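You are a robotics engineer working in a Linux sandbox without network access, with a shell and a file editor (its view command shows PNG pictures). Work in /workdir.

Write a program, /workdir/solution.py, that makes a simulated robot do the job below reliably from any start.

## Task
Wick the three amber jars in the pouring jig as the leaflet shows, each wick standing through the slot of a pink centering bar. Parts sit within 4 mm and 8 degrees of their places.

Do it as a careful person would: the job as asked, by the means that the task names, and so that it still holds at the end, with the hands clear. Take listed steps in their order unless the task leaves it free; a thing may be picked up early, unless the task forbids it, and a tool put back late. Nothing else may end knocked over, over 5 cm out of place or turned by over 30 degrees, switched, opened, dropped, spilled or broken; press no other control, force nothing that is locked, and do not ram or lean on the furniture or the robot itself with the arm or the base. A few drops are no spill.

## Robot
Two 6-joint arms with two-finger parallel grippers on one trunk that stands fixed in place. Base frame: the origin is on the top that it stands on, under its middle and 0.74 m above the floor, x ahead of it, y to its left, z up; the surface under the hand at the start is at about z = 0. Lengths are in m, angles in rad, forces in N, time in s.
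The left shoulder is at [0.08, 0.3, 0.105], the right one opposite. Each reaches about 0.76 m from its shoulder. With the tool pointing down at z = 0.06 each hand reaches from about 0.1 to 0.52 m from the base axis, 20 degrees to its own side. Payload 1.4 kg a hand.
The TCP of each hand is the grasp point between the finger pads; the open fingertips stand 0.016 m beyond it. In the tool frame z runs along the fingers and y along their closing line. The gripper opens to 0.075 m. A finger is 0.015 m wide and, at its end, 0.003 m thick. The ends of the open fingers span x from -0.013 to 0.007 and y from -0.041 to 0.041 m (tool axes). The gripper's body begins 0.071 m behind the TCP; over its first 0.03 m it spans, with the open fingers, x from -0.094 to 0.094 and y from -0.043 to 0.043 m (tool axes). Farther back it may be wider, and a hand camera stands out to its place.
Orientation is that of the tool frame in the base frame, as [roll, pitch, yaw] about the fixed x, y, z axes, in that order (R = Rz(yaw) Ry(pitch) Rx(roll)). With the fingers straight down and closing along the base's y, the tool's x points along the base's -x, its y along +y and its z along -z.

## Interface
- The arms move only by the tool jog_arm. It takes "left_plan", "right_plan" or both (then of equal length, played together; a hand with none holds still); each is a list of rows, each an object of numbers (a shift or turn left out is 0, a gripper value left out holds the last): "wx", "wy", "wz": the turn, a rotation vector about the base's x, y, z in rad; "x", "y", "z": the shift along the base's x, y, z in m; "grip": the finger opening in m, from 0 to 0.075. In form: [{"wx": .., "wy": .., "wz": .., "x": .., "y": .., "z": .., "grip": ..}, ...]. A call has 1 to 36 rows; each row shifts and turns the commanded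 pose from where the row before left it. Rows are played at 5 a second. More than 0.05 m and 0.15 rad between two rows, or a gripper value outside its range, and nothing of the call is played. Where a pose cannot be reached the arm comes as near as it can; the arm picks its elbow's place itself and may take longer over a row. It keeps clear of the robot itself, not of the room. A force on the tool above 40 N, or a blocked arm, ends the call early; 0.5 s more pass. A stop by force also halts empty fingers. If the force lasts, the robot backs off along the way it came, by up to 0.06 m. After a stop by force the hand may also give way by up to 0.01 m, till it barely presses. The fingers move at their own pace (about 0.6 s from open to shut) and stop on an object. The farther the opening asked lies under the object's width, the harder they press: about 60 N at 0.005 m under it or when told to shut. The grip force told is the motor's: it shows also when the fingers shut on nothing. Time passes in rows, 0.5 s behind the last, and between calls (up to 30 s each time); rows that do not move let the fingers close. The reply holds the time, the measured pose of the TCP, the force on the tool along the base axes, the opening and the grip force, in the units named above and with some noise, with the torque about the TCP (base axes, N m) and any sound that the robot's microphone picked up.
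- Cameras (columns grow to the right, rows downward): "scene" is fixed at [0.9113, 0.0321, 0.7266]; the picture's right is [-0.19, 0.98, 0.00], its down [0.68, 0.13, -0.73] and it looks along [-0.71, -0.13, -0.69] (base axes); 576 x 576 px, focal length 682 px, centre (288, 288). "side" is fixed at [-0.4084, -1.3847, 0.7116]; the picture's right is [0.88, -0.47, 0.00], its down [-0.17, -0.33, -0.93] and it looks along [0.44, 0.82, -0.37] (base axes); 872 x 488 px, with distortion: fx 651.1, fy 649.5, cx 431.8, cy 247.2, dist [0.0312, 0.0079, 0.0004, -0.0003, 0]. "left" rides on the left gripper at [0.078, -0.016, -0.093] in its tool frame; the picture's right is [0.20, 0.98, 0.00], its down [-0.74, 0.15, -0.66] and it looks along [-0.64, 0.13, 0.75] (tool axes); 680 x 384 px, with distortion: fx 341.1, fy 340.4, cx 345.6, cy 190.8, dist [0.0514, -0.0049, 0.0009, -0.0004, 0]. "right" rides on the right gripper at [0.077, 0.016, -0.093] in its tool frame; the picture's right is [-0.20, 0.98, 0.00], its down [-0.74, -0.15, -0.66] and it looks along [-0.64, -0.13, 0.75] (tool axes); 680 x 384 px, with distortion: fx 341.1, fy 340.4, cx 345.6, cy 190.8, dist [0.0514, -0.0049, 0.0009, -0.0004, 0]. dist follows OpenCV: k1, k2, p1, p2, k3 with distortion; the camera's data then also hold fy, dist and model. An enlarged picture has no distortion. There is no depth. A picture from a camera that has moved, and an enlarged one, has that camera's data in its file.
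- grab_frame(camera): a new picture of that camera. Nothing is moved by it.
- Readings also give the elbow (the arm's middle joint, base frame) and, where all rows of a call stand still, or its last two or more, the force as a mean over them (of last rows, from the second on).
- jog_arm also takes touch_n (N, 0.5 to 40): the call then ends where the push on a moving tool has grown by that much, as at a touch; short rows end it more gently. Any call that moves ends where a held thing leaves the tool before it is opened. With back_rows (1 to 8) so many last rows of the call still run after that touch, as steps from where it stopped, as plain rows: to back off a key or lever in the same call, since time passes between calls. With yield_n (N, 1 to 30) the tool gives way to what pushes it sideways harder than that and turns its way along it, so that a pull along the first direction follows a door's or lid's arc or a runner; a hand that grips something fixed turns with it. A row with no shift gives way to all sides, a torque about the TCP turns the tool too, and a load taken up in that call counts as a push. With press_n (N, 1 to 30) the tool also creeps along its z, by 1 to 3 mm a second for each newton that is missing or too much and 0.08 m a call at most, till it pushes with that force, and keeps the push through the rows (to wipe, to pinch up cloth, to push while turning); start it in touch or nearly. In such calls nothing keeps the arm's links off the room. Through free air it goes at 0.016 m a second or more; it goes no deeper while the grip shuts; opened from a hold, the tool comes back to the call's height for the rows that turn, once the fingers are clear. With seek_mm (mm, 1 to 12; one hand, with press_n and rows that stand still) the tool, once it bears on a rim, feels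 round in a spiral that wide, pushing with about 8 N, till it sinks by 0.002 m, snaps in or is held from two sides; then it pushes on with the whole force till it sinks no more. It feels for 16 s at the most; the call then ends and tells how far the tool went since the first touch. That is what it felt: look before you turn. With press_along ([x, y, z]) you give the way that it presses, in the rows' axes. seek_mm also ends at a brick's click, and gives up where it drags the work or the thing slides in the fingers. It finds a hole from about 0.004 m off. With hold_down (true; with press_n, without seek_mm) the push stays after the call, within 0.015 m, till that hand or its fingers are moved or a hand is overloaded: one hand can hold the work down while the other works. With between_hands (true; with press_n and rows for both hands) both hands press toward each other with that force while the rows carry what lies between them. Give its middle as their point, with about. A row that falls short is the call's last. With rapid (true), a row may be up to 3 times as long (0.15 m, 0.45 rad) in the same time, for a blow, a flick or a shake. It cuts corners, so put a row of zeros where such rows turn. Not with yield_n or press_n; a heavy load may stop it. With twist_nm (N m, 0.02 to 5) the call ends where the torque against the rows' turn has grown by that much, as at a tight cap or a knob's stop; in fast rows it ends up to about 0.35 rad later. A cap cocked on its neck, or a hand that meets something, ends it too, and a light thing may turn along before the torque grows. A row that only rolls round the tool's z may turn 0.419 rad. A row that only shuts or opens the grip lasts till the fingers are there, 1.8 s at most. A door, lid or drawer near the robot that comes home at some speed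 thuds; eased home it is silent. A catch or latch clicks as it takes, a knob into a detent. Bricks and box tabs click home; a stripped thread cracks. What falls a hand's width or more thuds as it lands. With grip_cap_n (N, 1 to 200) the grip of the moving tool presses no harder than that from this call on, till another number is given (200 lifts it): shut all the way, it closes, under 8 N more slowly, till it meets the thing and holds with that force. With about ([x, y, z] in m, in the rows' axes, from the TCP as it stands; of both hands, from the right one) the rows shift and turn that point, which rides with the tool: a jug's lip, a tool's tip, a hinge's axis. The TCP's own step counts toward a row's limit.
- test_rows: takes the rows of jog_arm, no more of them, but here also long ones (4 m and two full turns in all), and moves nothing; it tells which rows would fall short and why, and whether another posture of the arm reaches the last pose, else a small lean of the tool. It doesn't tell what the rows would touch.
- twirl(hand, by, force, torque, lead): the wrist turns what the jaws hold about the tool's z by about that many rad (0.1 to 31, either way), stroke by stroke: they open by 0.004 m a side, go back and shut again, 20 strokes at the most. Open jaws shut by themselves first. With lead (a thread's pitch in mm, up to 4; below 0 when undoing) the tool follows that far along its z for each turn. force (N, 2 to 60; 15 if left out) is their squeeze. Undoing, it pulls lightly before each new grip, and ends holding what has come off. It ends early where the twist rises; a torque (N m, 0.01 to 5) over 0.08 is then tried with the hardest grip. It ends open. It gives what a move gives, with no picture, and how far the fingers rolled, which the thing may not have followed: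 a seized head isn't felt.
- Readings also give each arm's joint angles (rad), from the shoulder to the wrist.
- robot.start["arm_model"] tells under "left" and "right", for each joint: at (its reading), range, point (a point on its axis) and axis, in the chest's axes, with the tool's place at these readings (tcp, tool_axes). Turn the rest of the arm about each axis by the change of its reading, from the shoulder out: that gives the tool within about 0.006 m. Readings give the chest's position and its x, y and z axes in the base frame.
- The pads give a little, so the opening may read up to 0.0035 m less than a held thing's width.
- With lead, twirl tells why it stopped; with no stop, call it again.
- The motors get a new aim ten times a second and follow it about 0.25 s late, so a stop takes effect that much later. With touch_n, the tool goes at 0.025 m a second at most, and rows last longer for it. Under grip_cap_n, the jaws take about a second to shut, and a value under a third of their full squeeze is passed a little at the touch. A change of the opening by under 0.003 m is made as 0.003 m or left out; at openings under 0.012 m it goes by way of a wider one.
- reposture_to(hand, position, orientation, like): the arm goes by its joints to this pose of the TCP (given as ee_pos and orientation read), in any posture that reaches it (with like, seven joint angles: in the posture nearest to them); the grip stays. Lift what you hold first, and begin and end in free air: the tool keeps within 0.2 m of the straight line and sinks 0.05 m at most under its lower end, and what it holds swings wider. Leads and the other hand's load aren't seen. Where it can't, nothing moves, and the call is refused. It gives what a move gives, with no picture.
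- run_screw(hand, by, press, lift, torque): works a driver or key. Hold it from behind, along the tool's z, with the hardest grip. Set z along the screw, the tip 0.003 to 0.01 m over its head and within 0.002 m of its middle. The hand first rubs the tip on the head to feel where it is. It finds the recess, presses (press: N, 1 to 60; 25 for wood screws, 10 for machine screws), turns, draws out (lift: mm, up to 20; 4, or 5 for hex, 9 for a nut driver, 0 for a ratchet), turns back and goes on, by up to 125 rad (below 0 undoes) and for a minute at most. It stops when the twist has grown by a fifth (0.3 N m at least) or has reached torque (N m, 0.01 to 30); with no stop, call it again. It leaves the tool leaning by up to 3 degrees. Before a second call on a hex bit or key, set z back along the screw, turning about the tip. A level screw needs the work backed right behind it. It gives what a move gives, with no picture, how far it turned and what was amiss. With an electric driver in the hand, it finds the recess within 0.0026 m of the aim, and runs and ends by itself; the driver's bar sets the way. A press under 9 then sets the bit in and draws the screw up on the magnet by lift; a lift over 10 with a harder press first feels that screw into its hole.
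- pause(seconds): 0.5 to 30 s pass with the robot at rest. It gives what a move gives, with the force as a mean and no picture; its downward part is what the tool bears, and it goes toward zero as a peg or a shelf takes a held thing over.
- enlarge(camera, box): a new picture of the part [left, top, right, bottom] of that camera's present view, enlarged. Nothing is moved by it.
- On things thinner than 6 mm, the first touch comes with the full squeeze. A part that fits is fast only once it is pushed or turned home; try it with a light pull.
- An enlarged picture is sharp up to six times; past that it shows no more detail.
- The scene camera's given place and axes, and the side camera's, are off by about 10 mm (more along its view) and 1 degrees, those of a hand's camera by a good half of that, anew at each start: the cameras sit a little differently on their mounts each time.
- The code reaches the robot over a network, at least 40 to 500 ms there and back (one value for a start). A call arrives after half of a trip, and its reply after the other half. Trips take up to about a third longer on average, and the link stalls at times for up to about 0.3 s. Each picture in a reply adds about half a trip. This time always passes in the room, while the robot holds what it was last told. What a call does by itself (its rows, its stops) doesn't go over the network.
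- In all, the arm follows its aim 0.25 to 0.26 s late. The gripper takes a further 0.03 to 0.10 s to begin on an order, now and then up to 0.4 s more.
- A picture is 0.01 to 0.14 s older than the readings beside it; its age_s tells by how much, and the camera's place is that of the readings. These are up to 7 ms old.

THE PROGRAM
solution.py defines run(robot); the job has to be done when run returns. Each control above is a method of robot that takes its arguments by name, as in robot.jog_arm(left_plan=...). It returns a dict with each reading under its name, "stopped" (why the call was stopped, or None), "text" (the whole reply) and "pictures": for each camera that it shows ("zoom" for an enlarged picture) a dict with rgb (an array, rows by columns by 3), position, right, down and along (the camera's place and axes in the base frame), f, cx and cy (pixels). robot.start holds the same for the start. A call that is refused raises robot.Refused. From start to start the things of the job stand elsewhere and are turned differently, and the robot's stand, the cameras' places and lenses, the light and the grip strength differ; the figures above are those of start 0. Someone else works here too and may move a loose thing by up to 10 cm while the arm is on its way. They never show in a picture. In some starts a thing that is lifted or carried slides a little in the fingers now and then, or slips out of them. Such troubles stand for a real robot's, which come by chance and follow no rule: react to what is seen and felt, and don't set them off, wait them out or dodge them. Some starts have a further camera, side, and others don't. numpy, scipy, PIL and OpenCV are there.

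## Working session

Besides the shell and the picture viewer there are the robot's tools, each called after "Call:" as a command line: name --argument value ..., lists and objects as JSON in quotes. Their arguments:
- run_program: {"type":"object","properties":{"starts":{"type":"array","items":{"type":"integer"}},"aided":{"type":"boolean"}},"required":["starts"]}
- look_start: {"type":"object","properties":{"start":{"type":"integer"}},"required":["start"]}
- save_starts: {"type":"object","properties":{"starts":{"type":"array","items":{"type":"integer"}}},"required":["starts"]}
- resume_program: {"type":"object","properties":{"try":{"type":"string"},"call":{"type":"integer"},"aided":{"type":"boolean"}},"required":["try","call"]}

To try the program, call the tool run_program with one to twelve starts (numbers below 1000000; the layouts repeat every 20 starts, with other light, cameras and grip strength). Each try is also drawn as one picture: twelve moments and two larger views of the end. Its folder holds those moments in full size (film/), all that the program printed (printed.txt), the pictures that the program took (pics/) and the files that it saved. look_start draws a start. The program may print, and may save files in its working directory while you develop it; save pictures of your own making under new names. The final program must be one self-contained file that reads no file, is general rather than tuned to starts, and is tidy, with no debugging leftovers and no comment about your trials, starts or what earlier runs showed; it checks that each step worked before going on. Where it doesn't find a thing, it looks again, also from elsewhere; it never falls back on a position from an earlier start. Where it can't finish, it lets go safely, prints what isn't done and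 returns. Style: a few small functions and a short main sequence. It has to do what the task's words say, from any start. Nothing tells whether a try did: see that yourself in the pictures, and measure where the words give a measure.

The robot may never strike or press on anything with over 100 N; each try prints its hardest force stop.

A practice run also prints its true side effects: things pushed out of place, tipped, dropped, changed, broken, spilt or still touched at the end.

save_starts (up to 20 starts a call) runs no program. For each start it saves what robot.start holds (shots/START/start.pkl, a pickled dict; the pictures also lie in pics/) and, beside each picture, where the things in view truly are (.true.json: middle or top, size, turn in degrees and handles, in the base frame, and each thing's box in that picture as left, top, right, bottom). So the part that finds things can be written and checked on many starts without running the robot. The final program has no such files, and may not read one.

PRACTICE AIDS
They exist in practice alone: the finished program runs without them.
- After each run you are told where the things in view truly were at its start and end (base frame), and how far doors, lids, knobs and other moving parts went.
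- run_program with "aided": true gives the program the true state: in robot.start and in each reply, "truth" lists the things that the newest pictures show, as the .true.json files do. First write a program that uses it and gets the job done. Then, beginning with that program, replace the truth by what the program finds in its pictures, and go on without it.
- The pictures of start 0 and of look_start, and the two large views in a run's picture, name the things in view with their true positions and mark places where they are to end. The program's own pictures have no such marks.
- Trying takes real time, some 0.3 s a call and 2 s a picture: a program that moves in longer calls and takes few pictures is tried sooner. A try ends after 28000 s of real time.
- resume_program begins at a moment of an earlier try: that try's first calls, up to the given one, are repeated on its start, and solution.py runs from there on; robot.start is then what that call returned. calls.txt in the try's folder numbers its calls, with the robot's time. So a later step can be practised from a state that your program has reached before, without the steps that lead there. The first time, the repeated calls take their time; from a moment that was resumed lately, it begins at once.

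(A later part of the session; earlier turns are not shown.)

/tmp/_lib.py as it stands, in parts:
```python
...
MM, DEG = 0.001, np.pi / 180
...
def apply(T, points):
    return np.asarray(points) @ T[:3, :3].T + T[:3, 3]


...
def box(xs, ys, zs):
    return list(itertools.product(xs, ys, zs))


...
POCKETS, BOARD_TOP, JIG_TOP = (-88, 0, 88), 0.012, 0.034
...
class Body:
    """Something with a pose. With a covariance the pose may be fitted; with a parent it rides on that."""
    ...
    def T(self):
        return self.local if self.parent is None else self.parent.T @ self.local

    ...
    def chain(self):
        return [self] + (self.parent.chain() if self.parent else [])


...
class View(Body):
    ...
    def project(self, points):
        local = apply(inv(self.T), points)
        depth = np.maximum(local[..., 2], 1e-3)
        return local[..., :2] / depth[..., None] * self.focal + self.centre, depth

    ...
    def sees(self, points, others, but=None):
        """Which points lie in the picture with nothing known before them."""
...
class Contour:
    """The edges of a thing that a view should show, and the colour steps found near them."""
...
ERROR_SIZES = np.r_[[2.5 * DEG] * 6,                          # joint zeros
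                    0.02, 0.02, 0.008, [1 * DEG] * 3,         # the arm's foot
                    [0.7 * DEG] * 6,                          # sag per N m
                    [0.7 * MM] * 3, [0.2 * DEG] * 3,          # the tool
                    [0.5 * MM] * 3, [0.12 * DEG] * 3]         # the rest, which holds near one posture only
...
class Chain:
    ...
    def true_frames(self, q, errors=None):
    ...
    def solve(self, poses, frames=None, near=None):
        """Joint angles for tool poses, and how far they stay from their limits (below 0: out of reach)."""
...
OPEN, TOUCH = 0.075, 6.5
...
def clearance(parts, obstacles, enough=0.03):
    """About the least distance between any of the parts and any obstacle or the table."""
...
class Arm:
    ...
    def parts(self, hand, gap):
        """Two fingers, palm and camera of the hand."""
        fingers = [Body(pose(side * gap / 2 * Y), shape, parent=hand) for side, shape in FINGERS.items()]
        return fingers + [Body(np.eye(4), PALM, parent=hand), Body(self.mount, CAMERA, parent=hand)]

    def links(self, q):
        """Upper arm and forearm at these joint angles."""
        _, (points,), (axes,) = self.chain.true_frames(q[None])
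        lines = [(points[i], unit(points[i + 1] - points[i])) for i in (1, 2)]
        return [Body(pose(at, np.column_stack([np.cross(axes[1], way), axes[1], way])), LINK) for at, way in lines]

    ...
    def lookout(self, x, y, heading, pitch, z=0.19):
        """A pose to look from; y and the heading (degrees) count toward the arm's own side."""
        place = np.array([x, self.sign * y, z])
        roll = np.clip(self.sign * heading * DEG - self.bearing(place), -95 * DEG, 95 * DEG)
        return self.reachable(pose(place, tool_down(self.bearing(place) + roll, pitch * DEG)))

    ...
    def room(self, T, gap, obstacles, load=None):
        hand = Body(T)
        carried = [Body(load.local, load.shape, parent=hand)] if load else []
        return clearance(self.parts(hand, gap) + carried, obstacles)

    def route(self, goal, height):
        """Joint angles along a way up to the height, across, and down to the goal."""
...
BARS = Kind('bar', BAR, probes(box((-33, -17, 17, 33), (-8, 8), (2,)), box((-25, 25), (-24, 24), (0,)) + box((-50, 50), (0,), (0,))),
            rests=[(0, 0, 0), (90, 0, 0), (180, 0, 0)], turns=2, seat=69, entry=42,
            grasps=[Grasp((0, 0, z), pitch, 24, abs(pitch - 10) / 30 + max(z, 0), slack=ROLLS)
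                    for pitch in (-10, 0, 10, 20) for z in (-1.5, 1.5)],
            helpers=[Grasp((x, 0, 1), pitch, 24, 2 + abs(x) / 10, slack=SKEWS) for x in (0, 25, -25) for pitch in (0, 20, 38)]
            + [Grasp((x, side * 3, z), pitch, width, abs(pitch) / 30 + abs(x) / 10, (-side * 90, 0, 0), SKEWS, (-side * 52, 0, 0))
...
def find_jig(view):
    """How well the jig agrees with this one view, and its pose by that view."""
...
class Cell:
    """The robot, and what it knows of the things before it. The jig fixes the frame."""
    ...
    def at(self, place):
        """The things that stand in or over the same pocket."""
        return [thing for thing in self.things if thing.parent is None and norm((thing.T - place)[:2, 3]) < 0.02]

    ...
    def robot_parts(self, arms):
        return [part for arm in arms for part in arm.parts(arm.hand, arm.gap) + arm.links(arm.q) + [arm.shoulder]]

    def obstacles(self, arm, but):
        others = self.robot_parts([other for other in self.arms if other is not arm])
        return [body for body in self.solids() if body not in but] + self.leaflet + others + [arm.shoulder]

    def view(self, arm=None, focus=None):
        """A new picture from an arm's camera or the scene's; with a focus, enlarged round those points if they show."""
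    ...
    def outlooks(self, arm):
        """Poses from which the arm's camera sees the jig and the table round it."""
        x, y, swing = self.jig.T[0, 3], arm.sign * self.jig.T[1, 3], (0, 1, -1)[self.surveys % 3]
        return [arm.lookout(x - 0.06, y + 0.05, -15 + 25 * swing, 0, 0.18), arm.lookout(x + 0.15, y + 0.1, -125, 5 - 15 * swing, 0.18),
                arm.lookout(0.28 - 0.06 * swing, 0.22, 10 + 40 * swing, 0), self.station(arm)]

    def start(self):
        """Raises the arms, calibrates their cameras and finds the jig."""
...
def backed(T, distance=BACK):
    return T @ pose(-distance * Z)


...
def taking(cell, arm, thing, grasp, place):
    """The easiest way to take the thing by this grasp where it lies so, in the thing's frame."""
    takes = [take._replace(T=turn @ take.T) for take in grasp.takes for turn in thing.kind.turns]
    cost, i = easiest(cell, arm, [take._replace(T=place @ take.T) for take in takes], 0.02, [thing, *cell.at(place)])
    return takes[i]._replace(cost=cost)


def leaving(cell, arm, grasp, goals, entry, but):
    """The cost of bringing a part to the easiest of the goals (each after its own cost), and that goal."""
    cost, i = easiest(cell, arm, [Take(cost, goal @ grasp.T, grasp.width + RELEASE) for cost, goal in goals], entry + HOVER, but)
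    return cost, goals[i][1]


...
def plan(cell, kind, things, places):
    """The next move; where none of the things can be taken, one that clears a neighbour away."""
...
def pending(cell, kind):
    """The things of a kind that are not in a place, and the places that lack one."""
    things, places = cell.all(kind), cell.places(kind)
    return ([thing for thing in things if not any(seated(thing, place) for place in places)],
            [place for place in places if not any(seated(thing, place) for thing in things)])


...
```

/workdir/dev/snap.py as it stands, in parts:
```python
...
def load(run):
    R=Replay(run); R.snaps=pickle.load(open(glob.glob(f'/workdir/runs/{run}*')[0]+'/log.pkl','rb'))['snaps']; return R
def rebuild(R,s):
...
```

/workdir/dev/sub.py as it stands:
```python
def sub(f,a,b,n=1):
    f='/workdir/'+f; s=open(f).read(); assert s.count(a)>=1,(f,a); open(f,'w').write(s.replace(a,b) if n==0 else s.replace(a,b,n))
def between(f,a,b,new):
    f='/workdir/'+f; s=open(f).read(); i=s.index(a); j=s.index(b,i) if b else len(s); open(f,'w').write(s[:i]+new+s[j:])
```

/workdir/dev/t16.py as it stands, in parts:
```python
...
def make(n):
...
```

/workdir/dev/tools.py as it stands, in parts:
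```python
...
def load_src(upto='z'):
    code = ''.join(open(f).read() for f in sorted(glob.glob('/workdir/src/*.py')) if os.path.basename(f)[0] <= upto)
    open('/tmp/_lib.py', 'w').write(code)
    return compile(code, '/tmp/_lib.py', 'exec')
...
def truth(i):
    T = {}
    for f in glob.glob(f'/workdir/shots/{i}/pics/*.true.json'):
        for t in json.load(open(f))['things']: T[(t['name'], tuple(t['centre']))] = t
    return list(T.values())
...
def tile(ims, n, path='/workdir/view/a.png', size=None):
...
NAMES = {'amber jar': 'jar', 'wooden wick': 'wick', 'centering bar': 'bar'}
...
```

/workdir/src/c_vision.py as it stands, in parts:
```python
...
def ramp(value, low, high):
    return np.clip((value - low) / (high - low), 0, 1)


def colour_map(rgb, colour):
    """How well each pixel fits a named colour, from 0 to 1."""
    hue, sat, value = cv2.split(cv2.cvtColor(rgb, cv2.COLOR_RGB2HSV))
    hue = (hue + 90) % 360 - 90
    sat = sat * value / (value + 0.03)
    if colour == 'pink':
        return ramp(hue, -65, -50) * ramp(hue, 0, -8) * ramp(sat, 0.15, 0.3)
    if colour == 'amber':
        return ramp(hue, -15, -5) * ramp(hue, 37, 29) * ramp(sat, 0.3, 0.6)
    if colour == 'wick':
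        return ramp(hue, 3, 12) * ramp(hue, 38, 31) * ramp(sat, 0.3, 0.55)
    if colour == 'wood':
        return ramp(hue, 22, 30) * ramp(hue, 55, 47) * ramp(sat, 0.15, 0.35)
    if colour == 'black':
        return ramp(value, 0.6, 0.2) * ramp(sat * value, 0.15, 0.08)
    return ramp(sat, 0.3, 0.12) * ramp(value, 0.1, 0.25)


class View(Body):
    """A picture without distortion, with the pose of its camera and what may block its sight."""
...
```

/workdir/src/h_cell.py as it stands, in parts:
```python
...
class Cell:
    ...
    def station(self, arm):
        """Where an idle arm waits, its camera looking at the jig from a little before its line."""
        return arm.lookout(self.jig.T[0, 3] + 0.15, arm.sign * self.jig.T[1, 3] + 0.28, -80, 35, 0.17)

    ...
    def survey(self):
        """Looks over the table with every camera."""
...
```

```bash
cd /workdir/dev; export OMP_NUM_THREADS=1; python3 - <<'E'
from snap import *
import snap
snap.ECHO=False; os.chdir('/tmp')
top=np.array(box((44,-44,128,-128),(0,34,-34),(22,))+box(POCKETS,(36,-36),(22,)))*MM
brd=np.array(box(range(-200,201,40),(60,90,180),(0,)))*MM
for run in ('017_start75','016_start43','016_start44','016_start41','016_start48','016_start50','016_start57','017_start76','011_start0','011_start6','011_start7','011_start12'):
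 R=load(run); A=[];B=[]
 for s in [s for s in R.snaps if s['what']=='refresh'][4::3]:
  try: c,arm,_=rebuild(R,s)
  except IndexError: continue
  v=c.view(arm)
  hsv=cv2.cvtColor(cv2.GaussianBlur(v.image.astype(np.float32)/255,(0,0),1),cv2.COLOR_RGB2HSV)
  for P,L in((top,A),(brd,B)):
    p=apply(c.jig.T,P); p=p[v.sees(p,c.things+([c.jig] if P is brd else []))]
    if len(p)>4:
        h=hsv[tuple(v.project(p)[0].round().astype(int).T[::-1])]; h=np.median(h,0); L.append([*h,h[1]*h[2]])
 A,B=np.array(A),np.array(B); w=B[(B[:,0]>15)&(B[:,0]<60)]
 print(run,'wood least',A[A[:,1].argmin()],'med',np.median(A,0),'hue',A[:,0].min().round(),A[:,0].max().round(),' warm board',w[w[:,3].argmax()] if len(w) else '')
E
```

```text
017_start75 wood least [41.31  0.09  0.96  0.08] med [38.66  0.42  0.71  0.29] hue 37.0 43.0  warm board 
016_start43 wood least [37.85  0.13  0.83  0.11] med [37.1   0.38  0.79  0.3 ] hue 36.0 40.0  warm board [59.65  0.03  0.6   0.02]
016_start44 wood least [30.59  0.05  0.84  0.04] med [35.19  0.4   0.68  0.27] hue 31.0 36.0  warm board 
016_start41 wood least [41.15  0.08  0.9   0.07] med [37.54  0.45  0.75  0.33] hue 37.0 41.0  warm board 
016_start48 wood least [59.7   0.03  0.94  0.03] med [39.14  0.28  0.81  0.22] hue 37.0 60.0  warm board 
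016_start50 wood least [45.11  0.07  0.88  0.06] med [45.11  0.07  0.88  0.06] hue 45.0 45.0  warm board 
016_start57 wood least [41.64  0.15  0.89  0.13] med [37.63  0.4   0.81  0.31] hue 37.0 42.0  warm board [47.34  0.08  0.59  0.05]
017_start76 wood least [41.09  0.35  0.92  0.32] med [39.92  0.41  0.84  0.34] hue 39.0 41.0  warm board [48.57  0.11  0.8   0.09]
011_start0 wood least [40.8   0.33  0.77  0.25] med [38.21  0.38  0.67  0.25] hue 37.0 41.0  warm board 
011_start6 wood least [41.13  0.2   0.89  0.18] med [39.21  0.43  0.89  0.36] hue 36.0 41.0  warm board [42.64  0.12  0.8   0.1 ]
011_start7 wood least [40.49  0.4   0.73  0.29] med [39.28  0.5   0.73  0.37] hue 38.0 40.0  warm board [49.5   0.18  0.61  0.11]
011_start12 wood least [36.81  0.38  0.77  0.29] med [35.92  0.47  0.75  0.35] hue 35.0 37.0  warm board [36.73  0.21  0.58  0.12]
```

```bash
cd /workdir/dev; export OMP_NUM_THREADS=1; python3 - <<'E'
from sub import *
sub('src/c_vision.py',"ramp(hue, 55, 47) * ramp(sat, 0.15, 0.35)","ramp(hue, 55, 47) * ramp(sat, 0.03, 0.35) ** 0.6")
E
cat > anchors.py <<'E'
from tools import *
exec(load_src('k'))
o=[]
for n in map(int,sys.argv[1:]):
    class R: start=pickle.load(open(f'../shots/{n}/start.pkl','rb'))
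    c=Cell(R); j=[t for t in truth(n) if t['name']=='pouring jig'][0]['centre']
    sc,T=find_jig(View(c.lens, np.eye(4), parent=c.scene, blockers=c.robot_parts(c.arms)))
    o.append('%d:%.2f/%s'%(n,sc,'-' if T is None else '%.0f'%(norm(T[:2,3]-j[:2])*1000)))
print(*o)
E
(python3 anchors.py $(seq 0 19) & python3 anchors.py $(seq 20 39); wait)
(python3 looks.py 016_start43 016_start44 017_start76 > /tmp/a.txt 2>&1 &  python3 looks.py 016_start57 016_start48 017_start75 > /tmp/b.txt 2>&1; wait); cat /tmp/a.txt /tmp/b.txt | cut -c1-400
```

```text
0:0.56/6 1:0.65/29 2:0.66/31 3:0.63/12 4:0.67/10 5:0.57/14 6:0.52/5 7:0.67/2 8:0.57/14 9:0.61/9 10:0.63/12 11:0.54/28 12:0.59/6 13:0.53/19 14:0.57/29 15:0.58/16 16:0.63/15 17:0.57/13 18:0.62/2 19:0.62/15
20:0.59/10 21:0.62/2 22:0.53/10 23:0.50/12 24:0.57/16 25:0.17/468 26:0.59/17 27:0.60/18 28:0.67/23 29:0.62/16 30:0.56/6 31:0.59/15 32:0.58/14 33:0.57/15 34:0.56/21 35:0.68/12 36:0.67/21 37:0.59/17 38:0.62/33 39:0.68/16
bar        n34 xy mean 0.44 p95 0.95  z mean 0.14 p95 0.30  score mean 0.80 p5 0.73  bad 0
bar-held   n19 xy mean 0.47 p95 0.74  z mean 0.20 p95 0.41  score mean 0.74 p5 0.68  bad 0
fix        n110 ok 87
jar        n75 xy mean 0.47 p95 0.84  z mean 0.29 p95 1.30  score mean 0.64 p5 0.45  bad 0
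jar-held   n21 xy mean 0.67 p95 1.00  z mean 1.01 p95 1.50  score mean 0.53 p5 0.45  bad 0
wick       n56 xy mean 0.39 p95 0.71  z mean 0.18 p95 0.43  score mean 0.76 p5 0.56  bad 0
wick-held  n18 xy mean 0.53 p95 0.91  z mean 0.36 p95 0.83  score mean 0.74 p5 0.54  bad 0
100 s unfixed 43:128 43:294 43:315 43:326 43:381 43:385 43:396 43:452 44:37 44:42 44:97 44:144 44:195 44:254 44:274 44:284 44:339 76:43 76:137 76:182 76:238 76:294 76:353
bar        n85 xy mean 0.71 p95 1.34  z mean 0.13 p95 0.30  score mean 0.76 p5 0.52  bad 0
bar-held   n64 xy mean 0.68 p95 1.21  z mean 0.28 p95 0.68  score mean 0.73 p5 0.54  bad 0
fix        n264 ok 223
jar        n125 xy mean 0.60 p95 1.21  z mean 0.29 p95 1.00  score mean 0.59 p5 0.37  bad 0
jar-held   n18 xy mean 0.43 p95 0.85  z mean 0.64 p95 1.06  score mean 0.49 p5 0.41  bad 0
wick       n129 xy mean 0.94 p95 1.82  z mean 0.20 p95 0.66  score mean 0.73 p5 0.58  bad 6
wick-held  n61 xy mean 0.53 p95 1.10  z mean 0.43 p95 1.00  score mean 0.79 p5 0.61  bad 0
209 s unfixed 57:29 57:75 57:94 57:103 57:159 57:209 57:276 57:296 57:306 57:382 57:454 57:471 57:591 48:30 48:117 48:162 48:182 48:215 48:270 48:325 48:472 48:492 48:600 48:617 48:644 75:35 75:40 75:110 75:228 75:280 75:284 75:310 75:315 75:324 75:376 75:431 75:437 75:465 75:542 75:575 75:747
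```

```bash
cd /workdir/dev; export OMP_NUM_THREADS=1; cat > cover.py <<'E'
from t16 import *
P=np.array([(x,y,0.01) for x in np.arange(0.06,0.58,0.01) for y in np.arange(-0.5,0.5,0.01)])
def cov(c,arm,T):
    hand=Body(T); v=View(arm.lens,arm.mount,parent=hand,blockers=arm.parts(hand,OPEN)[:3])
    d=norm(P-v.T[:3,3],axis=1); jig=Contour(v,c.jig,[])
    return v.sees(P+0.003*Z,c.leaflet+[c.trunk,c.jig])*(d<0.5), len(jig.local)/(jig.possible+1)*(jig.possible>60)
def picture(c,outs):
    tot=np.zeros(len(P)); o=[]
    for arm in c.arms:
        for T in outs(arm):
            s,j=cov(c,arm,T); tot+=s; m=arm.chain.solve(T)[1][0]
            o.append('%s m%.0f r%.0f j%.1f'%(arm.side[0],m/DEG,arm.room(T,OPEN,c.obstacles(arm,[])+arm.links(arm.chain.solve(T)[0][0])[:1])/MM,j))
    print(' | '.join(o))
    im=cv2.applyColorMap((np.minimum(tot,4)*63).astype(np.uint8).reshape(52,100)[::-1,::-1].copy(),cv2.COLORMAP_VIRIDIS); im=cv2.resize(im,None,fx=6,fy=6,interpolation=cv2.INTER_NEAREST)
    px=lambda p:(int((0.5-p[1])*600),int((0.58-p[0])*600))
    for b in (c.jig,c.board): cv2.polylines(im,[cv2.convexHull(np.array([px(p) for p in apply(b.T,b.shape.cloud)]))],True,(255,255,255))
    for p in ALL: cv2.circle(im,px(p),2,(0,0,255),-1)
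    return im
ALL=[t['centre'] for n in range(20) for t in truth(n) if t['name'] in NAMES]
if __name__=='__main__':
    js={}
    for n in range(20): js.setdefault(tuple([t for t in truth(n) if t['name']=='pouring jig'][0]['centre'][:2]),n)
    print(js); ims=[]
    for n in js.values():
        c=make(n); ims.append(picture(c,c.outlooks))
    tile(ims,3)
E
python3 cover.py
```

```text
{(0.28, -0.07): 0, (0.28, -0.02): 2, (0.23, -0.02): 3, (0.28, 0.03): 4, (0.23, -0.07): 6, (0.23, -0.12): 8, (0.23, 0.08): 19}
l m5 r30 j1.0 | l m7 r30 j0.8 | l m6 r30 j0.0 | l m11 r30 j1.0 | r m5 r30 j1.0 | r m5 r30 j0.7 | r m6 r30 j0.0 | r m5 r30 j1.0
l m4 r30 j1.0 | l m6 r30 j0.8 | l m6 r30 j0.0 | l m5 r30 j1.0 | r m5 r30 j1.0 | r m8 r30 j0.7 | r m6 r30 j0.0 | r m8 r30 j1.0
l m5 r28 j1.0 | l m6 r30 j0.8 | l m6 r30 j0.0 | l m8 r30 j1.0 | r m6 r30 j1.0 | r m7 r30 j0.8 | r m6 r30 j0.0 | r m5 r30 j1.0
l m5 r30 j1.0 | l m9 r30 j0.7 | l m6 r30 j0.0 | l m7 r30 j1.0 | r m7 r30 j1.0 | r m5 r30 j0.8 | r m6 r30 j0.0 | r m6 r30 j1.0
l m7 r20 j1.0 | l m8 r30 j0.8 | l m6 r30 j0.0 | l m14 r30 j1.0 | r m5 r30 j1.0 | r m4 r30 j0.8 | r m6 r30 j0.0 | r m5 r30 j1.0
l m8 r27 j1.0 | l m8 r30 j0.8 | l m6 r30 j0.0 | l m20 r30 j1.0 | r m4 r30 j1.0 | r m5 r30 j0.7 | r m6 r30 j0.0 | r m4 r30 j1.0
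l m4 r30 j1.0 | l m5 r30 j0.8 | l m6 r30 j0.0 | l m7 r30 j1.0 | r m6 r28 j1.0 | r m7 r30 j0.8 | r m6 r30 j0.0 | r m15 r30 j1.0
```

View /workdir/view/a.png

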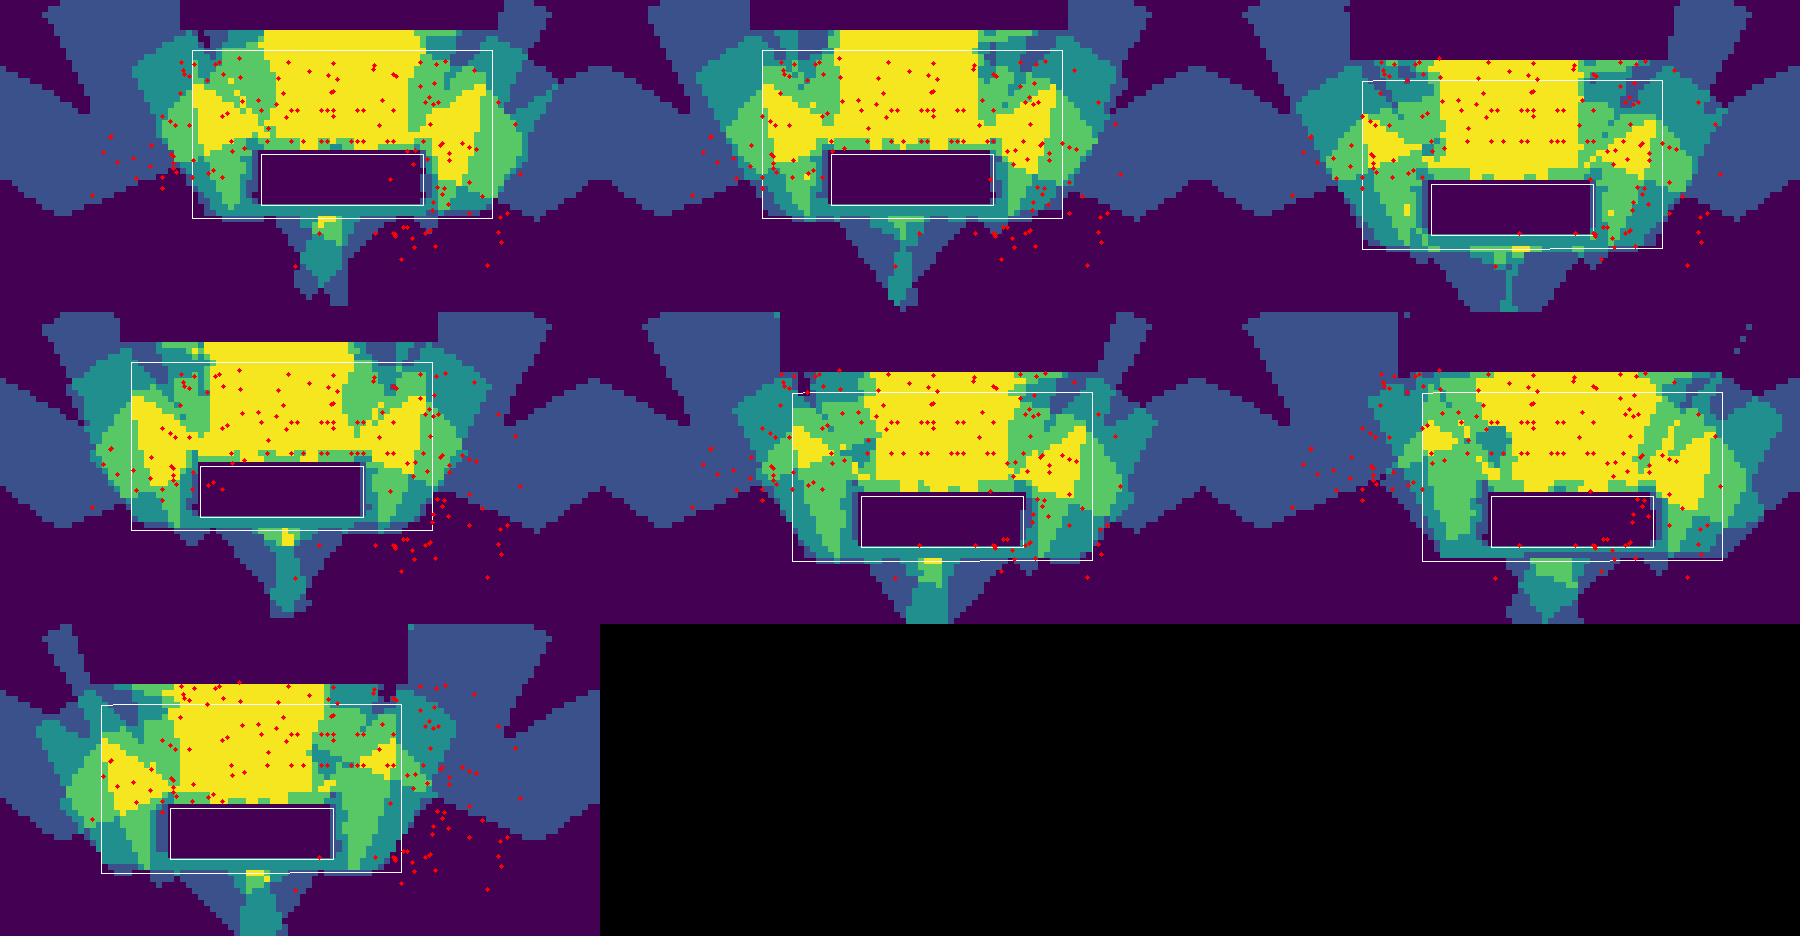

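```bash
cd /workdir/dev; export OMP_NUM_THREADS=1; python3 - <<'E'
from cover import *
c=make(2); arm=c.arms[1]
A=np.array(ALL)[:,:2]; A=np.vstack([A,A*(1,-1)])
w=np.exp(-np.min(norm(P[:,None,:2]-A,axis=2),1)/0.06)*(P[:,1]<0.05)
tot=sum(cov(c,a,T)[0] for a in c.arms for T in c.outlooks(a)).astype(float)
C=[]
for x,y,h,p in itertools.product((0.1,0.15,0.2,0.25,0.3),(0.08,0.15,0.3,0.4,0.47,0.52),(-110,-80,-50,-20,20,50),(-15,0)):
    T=arm.lookout(x,y,h,p); q,m=arm.chain.solve(T)
    if m[0]<3*DEG: continue
    r=arm.room(T,OPEN,c.obstacles(arm,[])+arm.links(q[0])[:1])
    if r>0.02: C.append(((x,y,h,p),*cov(c,arm,T),np.degrees(np.arccos(-T[2,2]))))
for k in range(2):
    sc=[np.sum(w*s*0.35**tot) for _,s,_,_ in C]
    for i in np.argsort(sc)[::-1][:6]: print(C[i][0],'%.0f'%sc[i],'jig %.1f lean %.0f'%C[i][2:])
    tot+=C[np.argmax(sc)][1]; print()
E
```

```text
(0.25, 0.4, -110, 0) 286 jig 0.1 lean 9
(0.25, 0.4, -80, 0) 286 jig 0.1 lean 9
(0.25, 0.08, 50, 0) 280 jig 1.0 lean 6
(0.2, 0.4, -110, 0) 274 jig 0.1 lean 15
(0.2, 0.4, -80, 0) 274 jig 0.1 lean 15
(0.2, 0.08, 50, 0) 273 jig 1.0 lean 9

(0.15, 0.08, 50, 0) 156 jig 0.9 lean 9
(0.1, 0.15, 20, 0) 156 jig 0.9 lean 21
(0.1, 0.15, 50, 0) 156 jig 0.9 lean 21
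(0.15, 0.15, 50, 0) 154 jig 0.9 lean 15
(0.15, 0.08, 50, -15) 152 jig 0.9 lean 18
(0.15, 0.08, 20, -15) 151 jig 0.9 lean 19
```

```bash
cd /workdir/dev; export OMP_NUM_THREADS=1; python3 - <<'E'
from sub import *
between('src/h_cell.py',"    def outlooks(","    def start(",'''    def outlooks(self, arm):
        """Poses from which the arm's camera sees the jig and the table round it; others at each survey."""
        x, y, swing = self.jig.T[0, 3], arm.sign * self.jig.T[1, 3], (0, 1, -1)[self.surveys % 3]
        return [arm.lookout(x - 0.06, y + 0.05, -15 + 25 * swing, 0, 0.18),
                arm.lookout(x + 0.15, y + 0.1, -125, 5 - 15 * swing, 0.18),
                arm.lookout(0.21 + 0.03 * swing, 0.15, 25 + 20 * swing, 0),
                arm.lookout(0.22 - 0.04 * swing, 0.43, -90, 0), self.station(arm)]

''')
E
python3 cover.py
```

```text
{(0.28, -0.07): 0, (0.28, -0.02): 2, (0.23, -0.02): 3, (0.28, 0.03): 4, (0.23, -0.07): 6, (0.23, -0.12): 8, (0.23, 0.08): 19}
l m5 r30 j1.0 | l m7 r30 j0.8 | l m5 r30 j1.0 | l m6 r30 j0.0 | l m11 r30 j1.0 | r m5 r30 j1.0 | r m5 r30 j0.7 | r m5 r30 j1.0 | r m6 r30 j0.0 | r m5 r30 j1.0
l m4 r30 j1.0 | l m6 r30 j0.8 | l m5 r30 j1.0 | l m6 r30 j0.0 | l m5 r30 j1.0 | r m5 r30 j1.0 | r m8 r30 j0.7 | r m5 r30 j1.0 | r m6 r30 j0.0 | r m8 r30 j1.0
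l m5 r28 j1.0 | l m6 r30 j0.8 | l m5 r30 j0.0 | l m6 r30 j0.1 | l m8 r30 j1.0 | r m6 r30 j1.0 | r m7 r30 j0.8 | r m5 r30 j1.0 | r m6 r30 j0.2 | r m5 r30 j1.0
l m5 r30 j1.0 | l m9 r30 j0.7 | l m5 r30 j1.0 | l m6 r30 j0.0 | l m7 r30 j1.0 | r m7 r30 j1.0 | r m5 r30 j0.8 | r m5 r30 j1.0 | r m6 r30 j0.0 | r m6 r30 j1.0
l m7 r20 j1.0 | l m8 r30 j0.8 | l m4 r30 j0.0 | l m6 r30 j0.1 | l m14 r30 j1.0 | r m5 r30 j1.0 | r m4 r30 j0.8 | r m4 r30 j1.0 | r m6 r30 j0.3 | r m5 r30 j1.0
l m8 r27 j1.0 | l m8 r30 j0.8 | l m5 r30 j0.0 | l m6 r30 j0.0 | l m20 r30 j1.0 | r m4 r30 j1.0 | r m5 r30 j0.7 | r m5 r30 j1.0 | r m6 r30 j0.3 | r m4 r30 j1.0
l m4 r30 j1.0 | l m5 r30 j0.8 | l m5 r30 j1.0 | l m6 r30 j0.2 | l m7 r30 j1.0 | r m6 r28 j1.0 | r m7 r30 j0.8 | r m4 r30 j0.0 | r m6 r30 j0.0 | r m15 r30 j1.0
```

View /workdir/view/a.png

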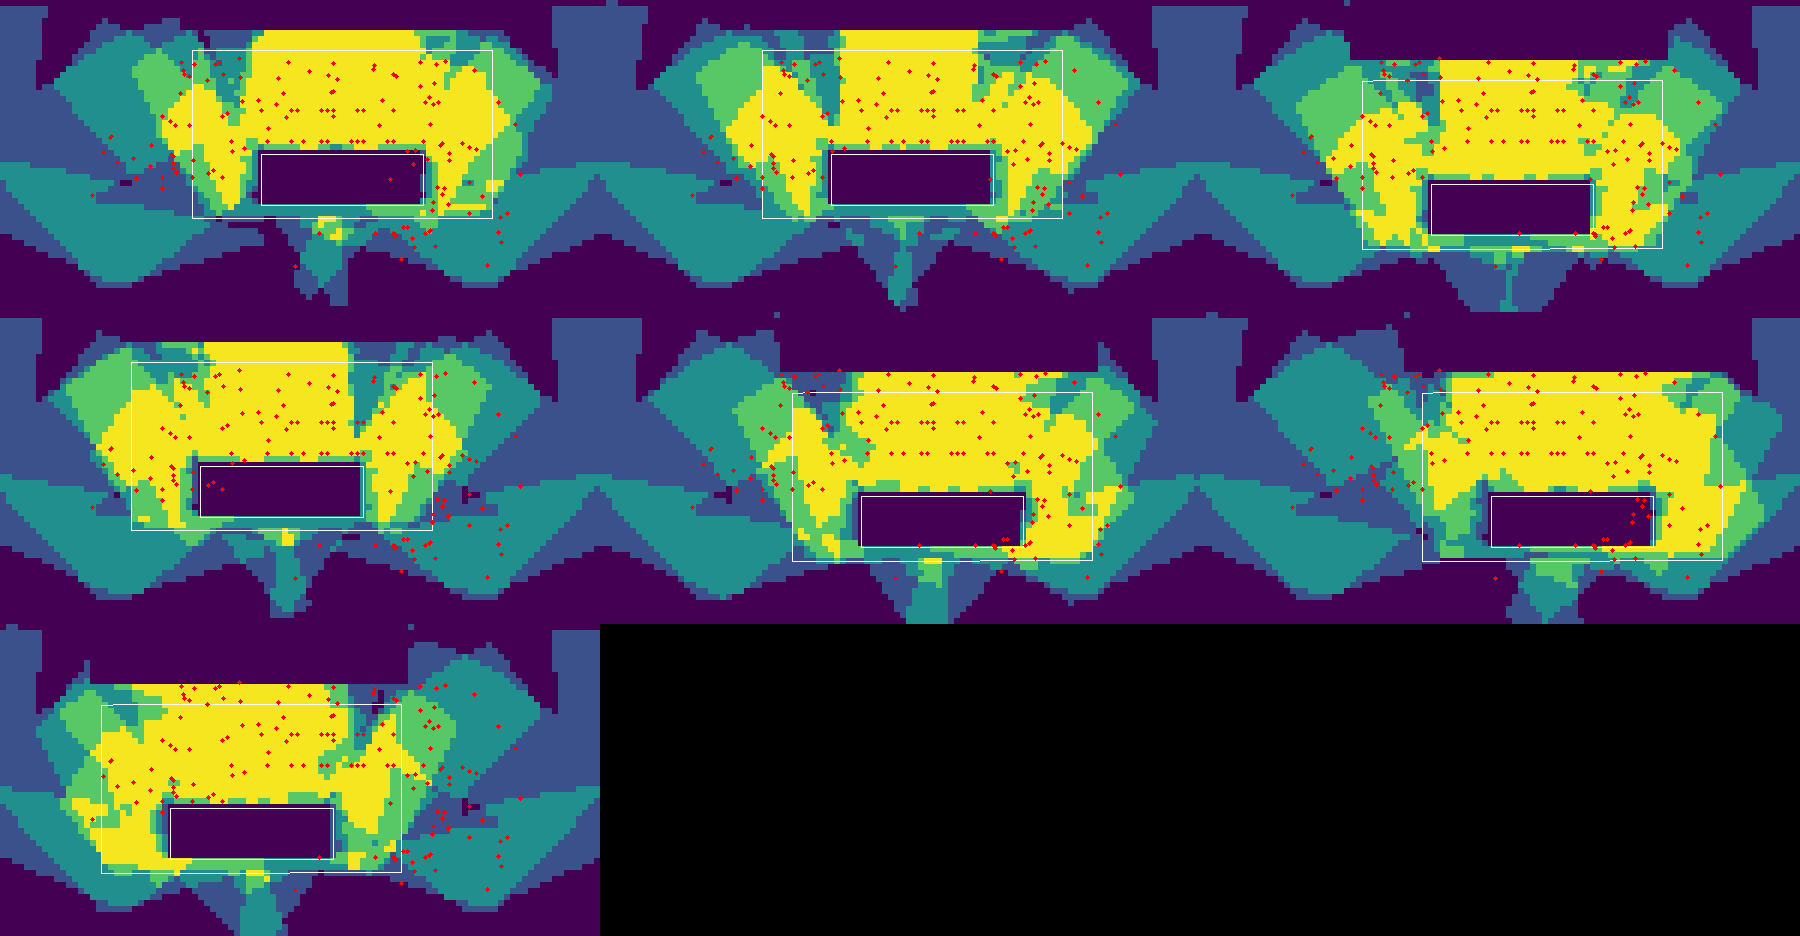

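```bash
cd /workdir/dev; export OMP_NUM_THREADS=1; head -16 ../runs/017_start76/dbg.txt | tail -12; python3 - <<'E'
from snap import *
import snap, why
R=load('017_start76')
s=R.snaps[0]; c,_,_=rebuild(R,s); a=c.arms[1]
print(c.jig.T[:3,3]*1000, (a.chain.errors/ERROR_SIZES).round(1))
for T in c.outlooks(a): q,m=a.chain.solve(T); print(T[:3,3]*1000,q/DEG,m/DEG)
print(a.chain.limits.T/DEG)
s=R.snaps[-1]; c,_,_=rebuild(R,s); c.robot.test_rows=lambda **k:dict(text='')
m=plan(c,BARS,*pending(c,BARS)); print(m.arm.side,m.cost)
goal=backed(m.thing.T@m.take.T); arm=m.arm; arm.gap=m.take.gap; ob=c.obstacles(arm,[])
print('goal room',arm.room(goal,arm.gap,ob),'q',arm.chain.solve(goal)[0]/DEG, arm.q/DEG)
for h in (0.13,0.18,0.23,0.3):
    P=arm.chain.true_frames(arm.route(goal,h))[0]
    worst=min(((clearance([p],[o]),i,k,j) for i,T in enumerate(P) for k,p in enumerate(arm.parts(Body(T),arm.gap)) for j,o in enumerate(ob)))
    print(h,len(P),worst,len(ob),P[worst[1]][:3,3])
th=m.thing
for gi,g in enumerate(BARS.grasps): print(gi,[round(taking(c,a,th,g,th.T).cost,1) for a in c.arms],[round(leaving(c,a,g,[(0,m.goal@t) for t in BARS.turns],BARS.entry,c.at(m.goal))[0],1) for a in c.arms])
E
```

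```text
#13   fix True [6.3 5.5 1.4|-1.7 -1.5 2.7]
#15   fix True [-2.0 -0.2 1.8|0.1 -0.0 0.1]
#17   fix True [0.0 0.3 -0.4|0.3 0.0 0.0]
#19   fix True [0.8 -0.1 -0.9|-0.2 -0.0 0.1]
#21   fix True [11.6 31.2 1.5|-3.7 -3.3 -1.7]
#23   fix True [6.0 6.6 -0.8|0.5 0.2 -0.2]
#25   fix False [0.0 -0.0 0.0|-0.0 -0.0 0.0]
TROUBLE the right arm cannot reach its aim
#27   fix True [-0.3 0.4 0.3|-0.1 -0.0 -0.1]
#29   fix True [-0.1 -0.1 0.1|0.0 -0.1 0.1]
#31   fix True [0.1 -0.2 0.2|0.1 0.0 0.1]
#33   fix True [0.5 0.2 -0.2|-0.0 -0.0 0.0]
[270.81  36.25  12.  ] [-0.4  0.1 -0.6 -1.4 -0.6 -1.2 -1.8  0.6 -0.8 -0.4 -0.3 -0.2 -0.   0.1 -0.3 -0.2  0.2  0.  -0.8 -0.1 -0.2  0.2  0.3 -0.1  0.3 -0.  -0.1 -0.  -0.2 -0.7]
[210.81 -13.75 180.  ] [[50.96 10.94 79.74 82.64 88.28 38.03]] [5.36]
[420.81 -63.75 180.  ] [[ 34.03  26.48  61.17  79.83  85.77 -89.1 ]] [8.17]
[ 210. -150.  190.] [[ 25.15 -14.61 103.73  82.18  85.53  52.63]] [5.82]
[ 220. -430.  190.] [[-21.84 -16.9  106.76  81.44  95.24 -76.51]] [6.56]
[ 420.81 -243.75  170.  ] [[ -1.58  19.93  73.44  81.18  55.06 -78.06]] [6.82]
[[-148.  -88.    2.  -88.    2. -118.]
 [ 173.  118.  175.   88.  178.  118.]]
#475 PLAN left bar [ 179. -209.    7.] -> [273. 124.  81.]  g6 cost 6.3
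left 6.272891901080955
goal room 0.009479241509211978 q [[73.99 49.12 48.36 62.99 83.74 -7.28]] [-13.35  15.88  77.93  81.88  51.21 -90.47]
0.13 27 (np.float64(2.079311764838221e-05), 23, 2, 17) 21 [ 0.18 -0.19  0.11]
0.18 30 (np.float64(0.00040112729316432727), 26, 2, 17) 21 [ 0.18 -0.19  0.11]
0.23 35 (np.float64(0.0021009809079018116), 30, 2, 17) 21 [ 0.18 -0.19  0.14]
0.3 43 (np.float64(0.0025695769185341832), 38, 2, 17) 21 [ 0.18 -0.19  0.13]
0 [inf, inf] [inf, inf]
1 [inf, np.float64(7.0)] [inf, inf]
2 [inf, inf] [np.float64(1.0), inf]
3 [inf, np.float64(6.8)] [np.float64(1.2), inf]
4 [inf, inf] [np.float64(0.3), inf]
5 [inf, np.float64(6.6)] [np.float64(0.3), inf]
6 [np.float64(5.9), inf] [np.float64(0.3), np.float64(3.2)]
7 [np.float64(7.1), inf] [np.float64(0.3), inf]
```

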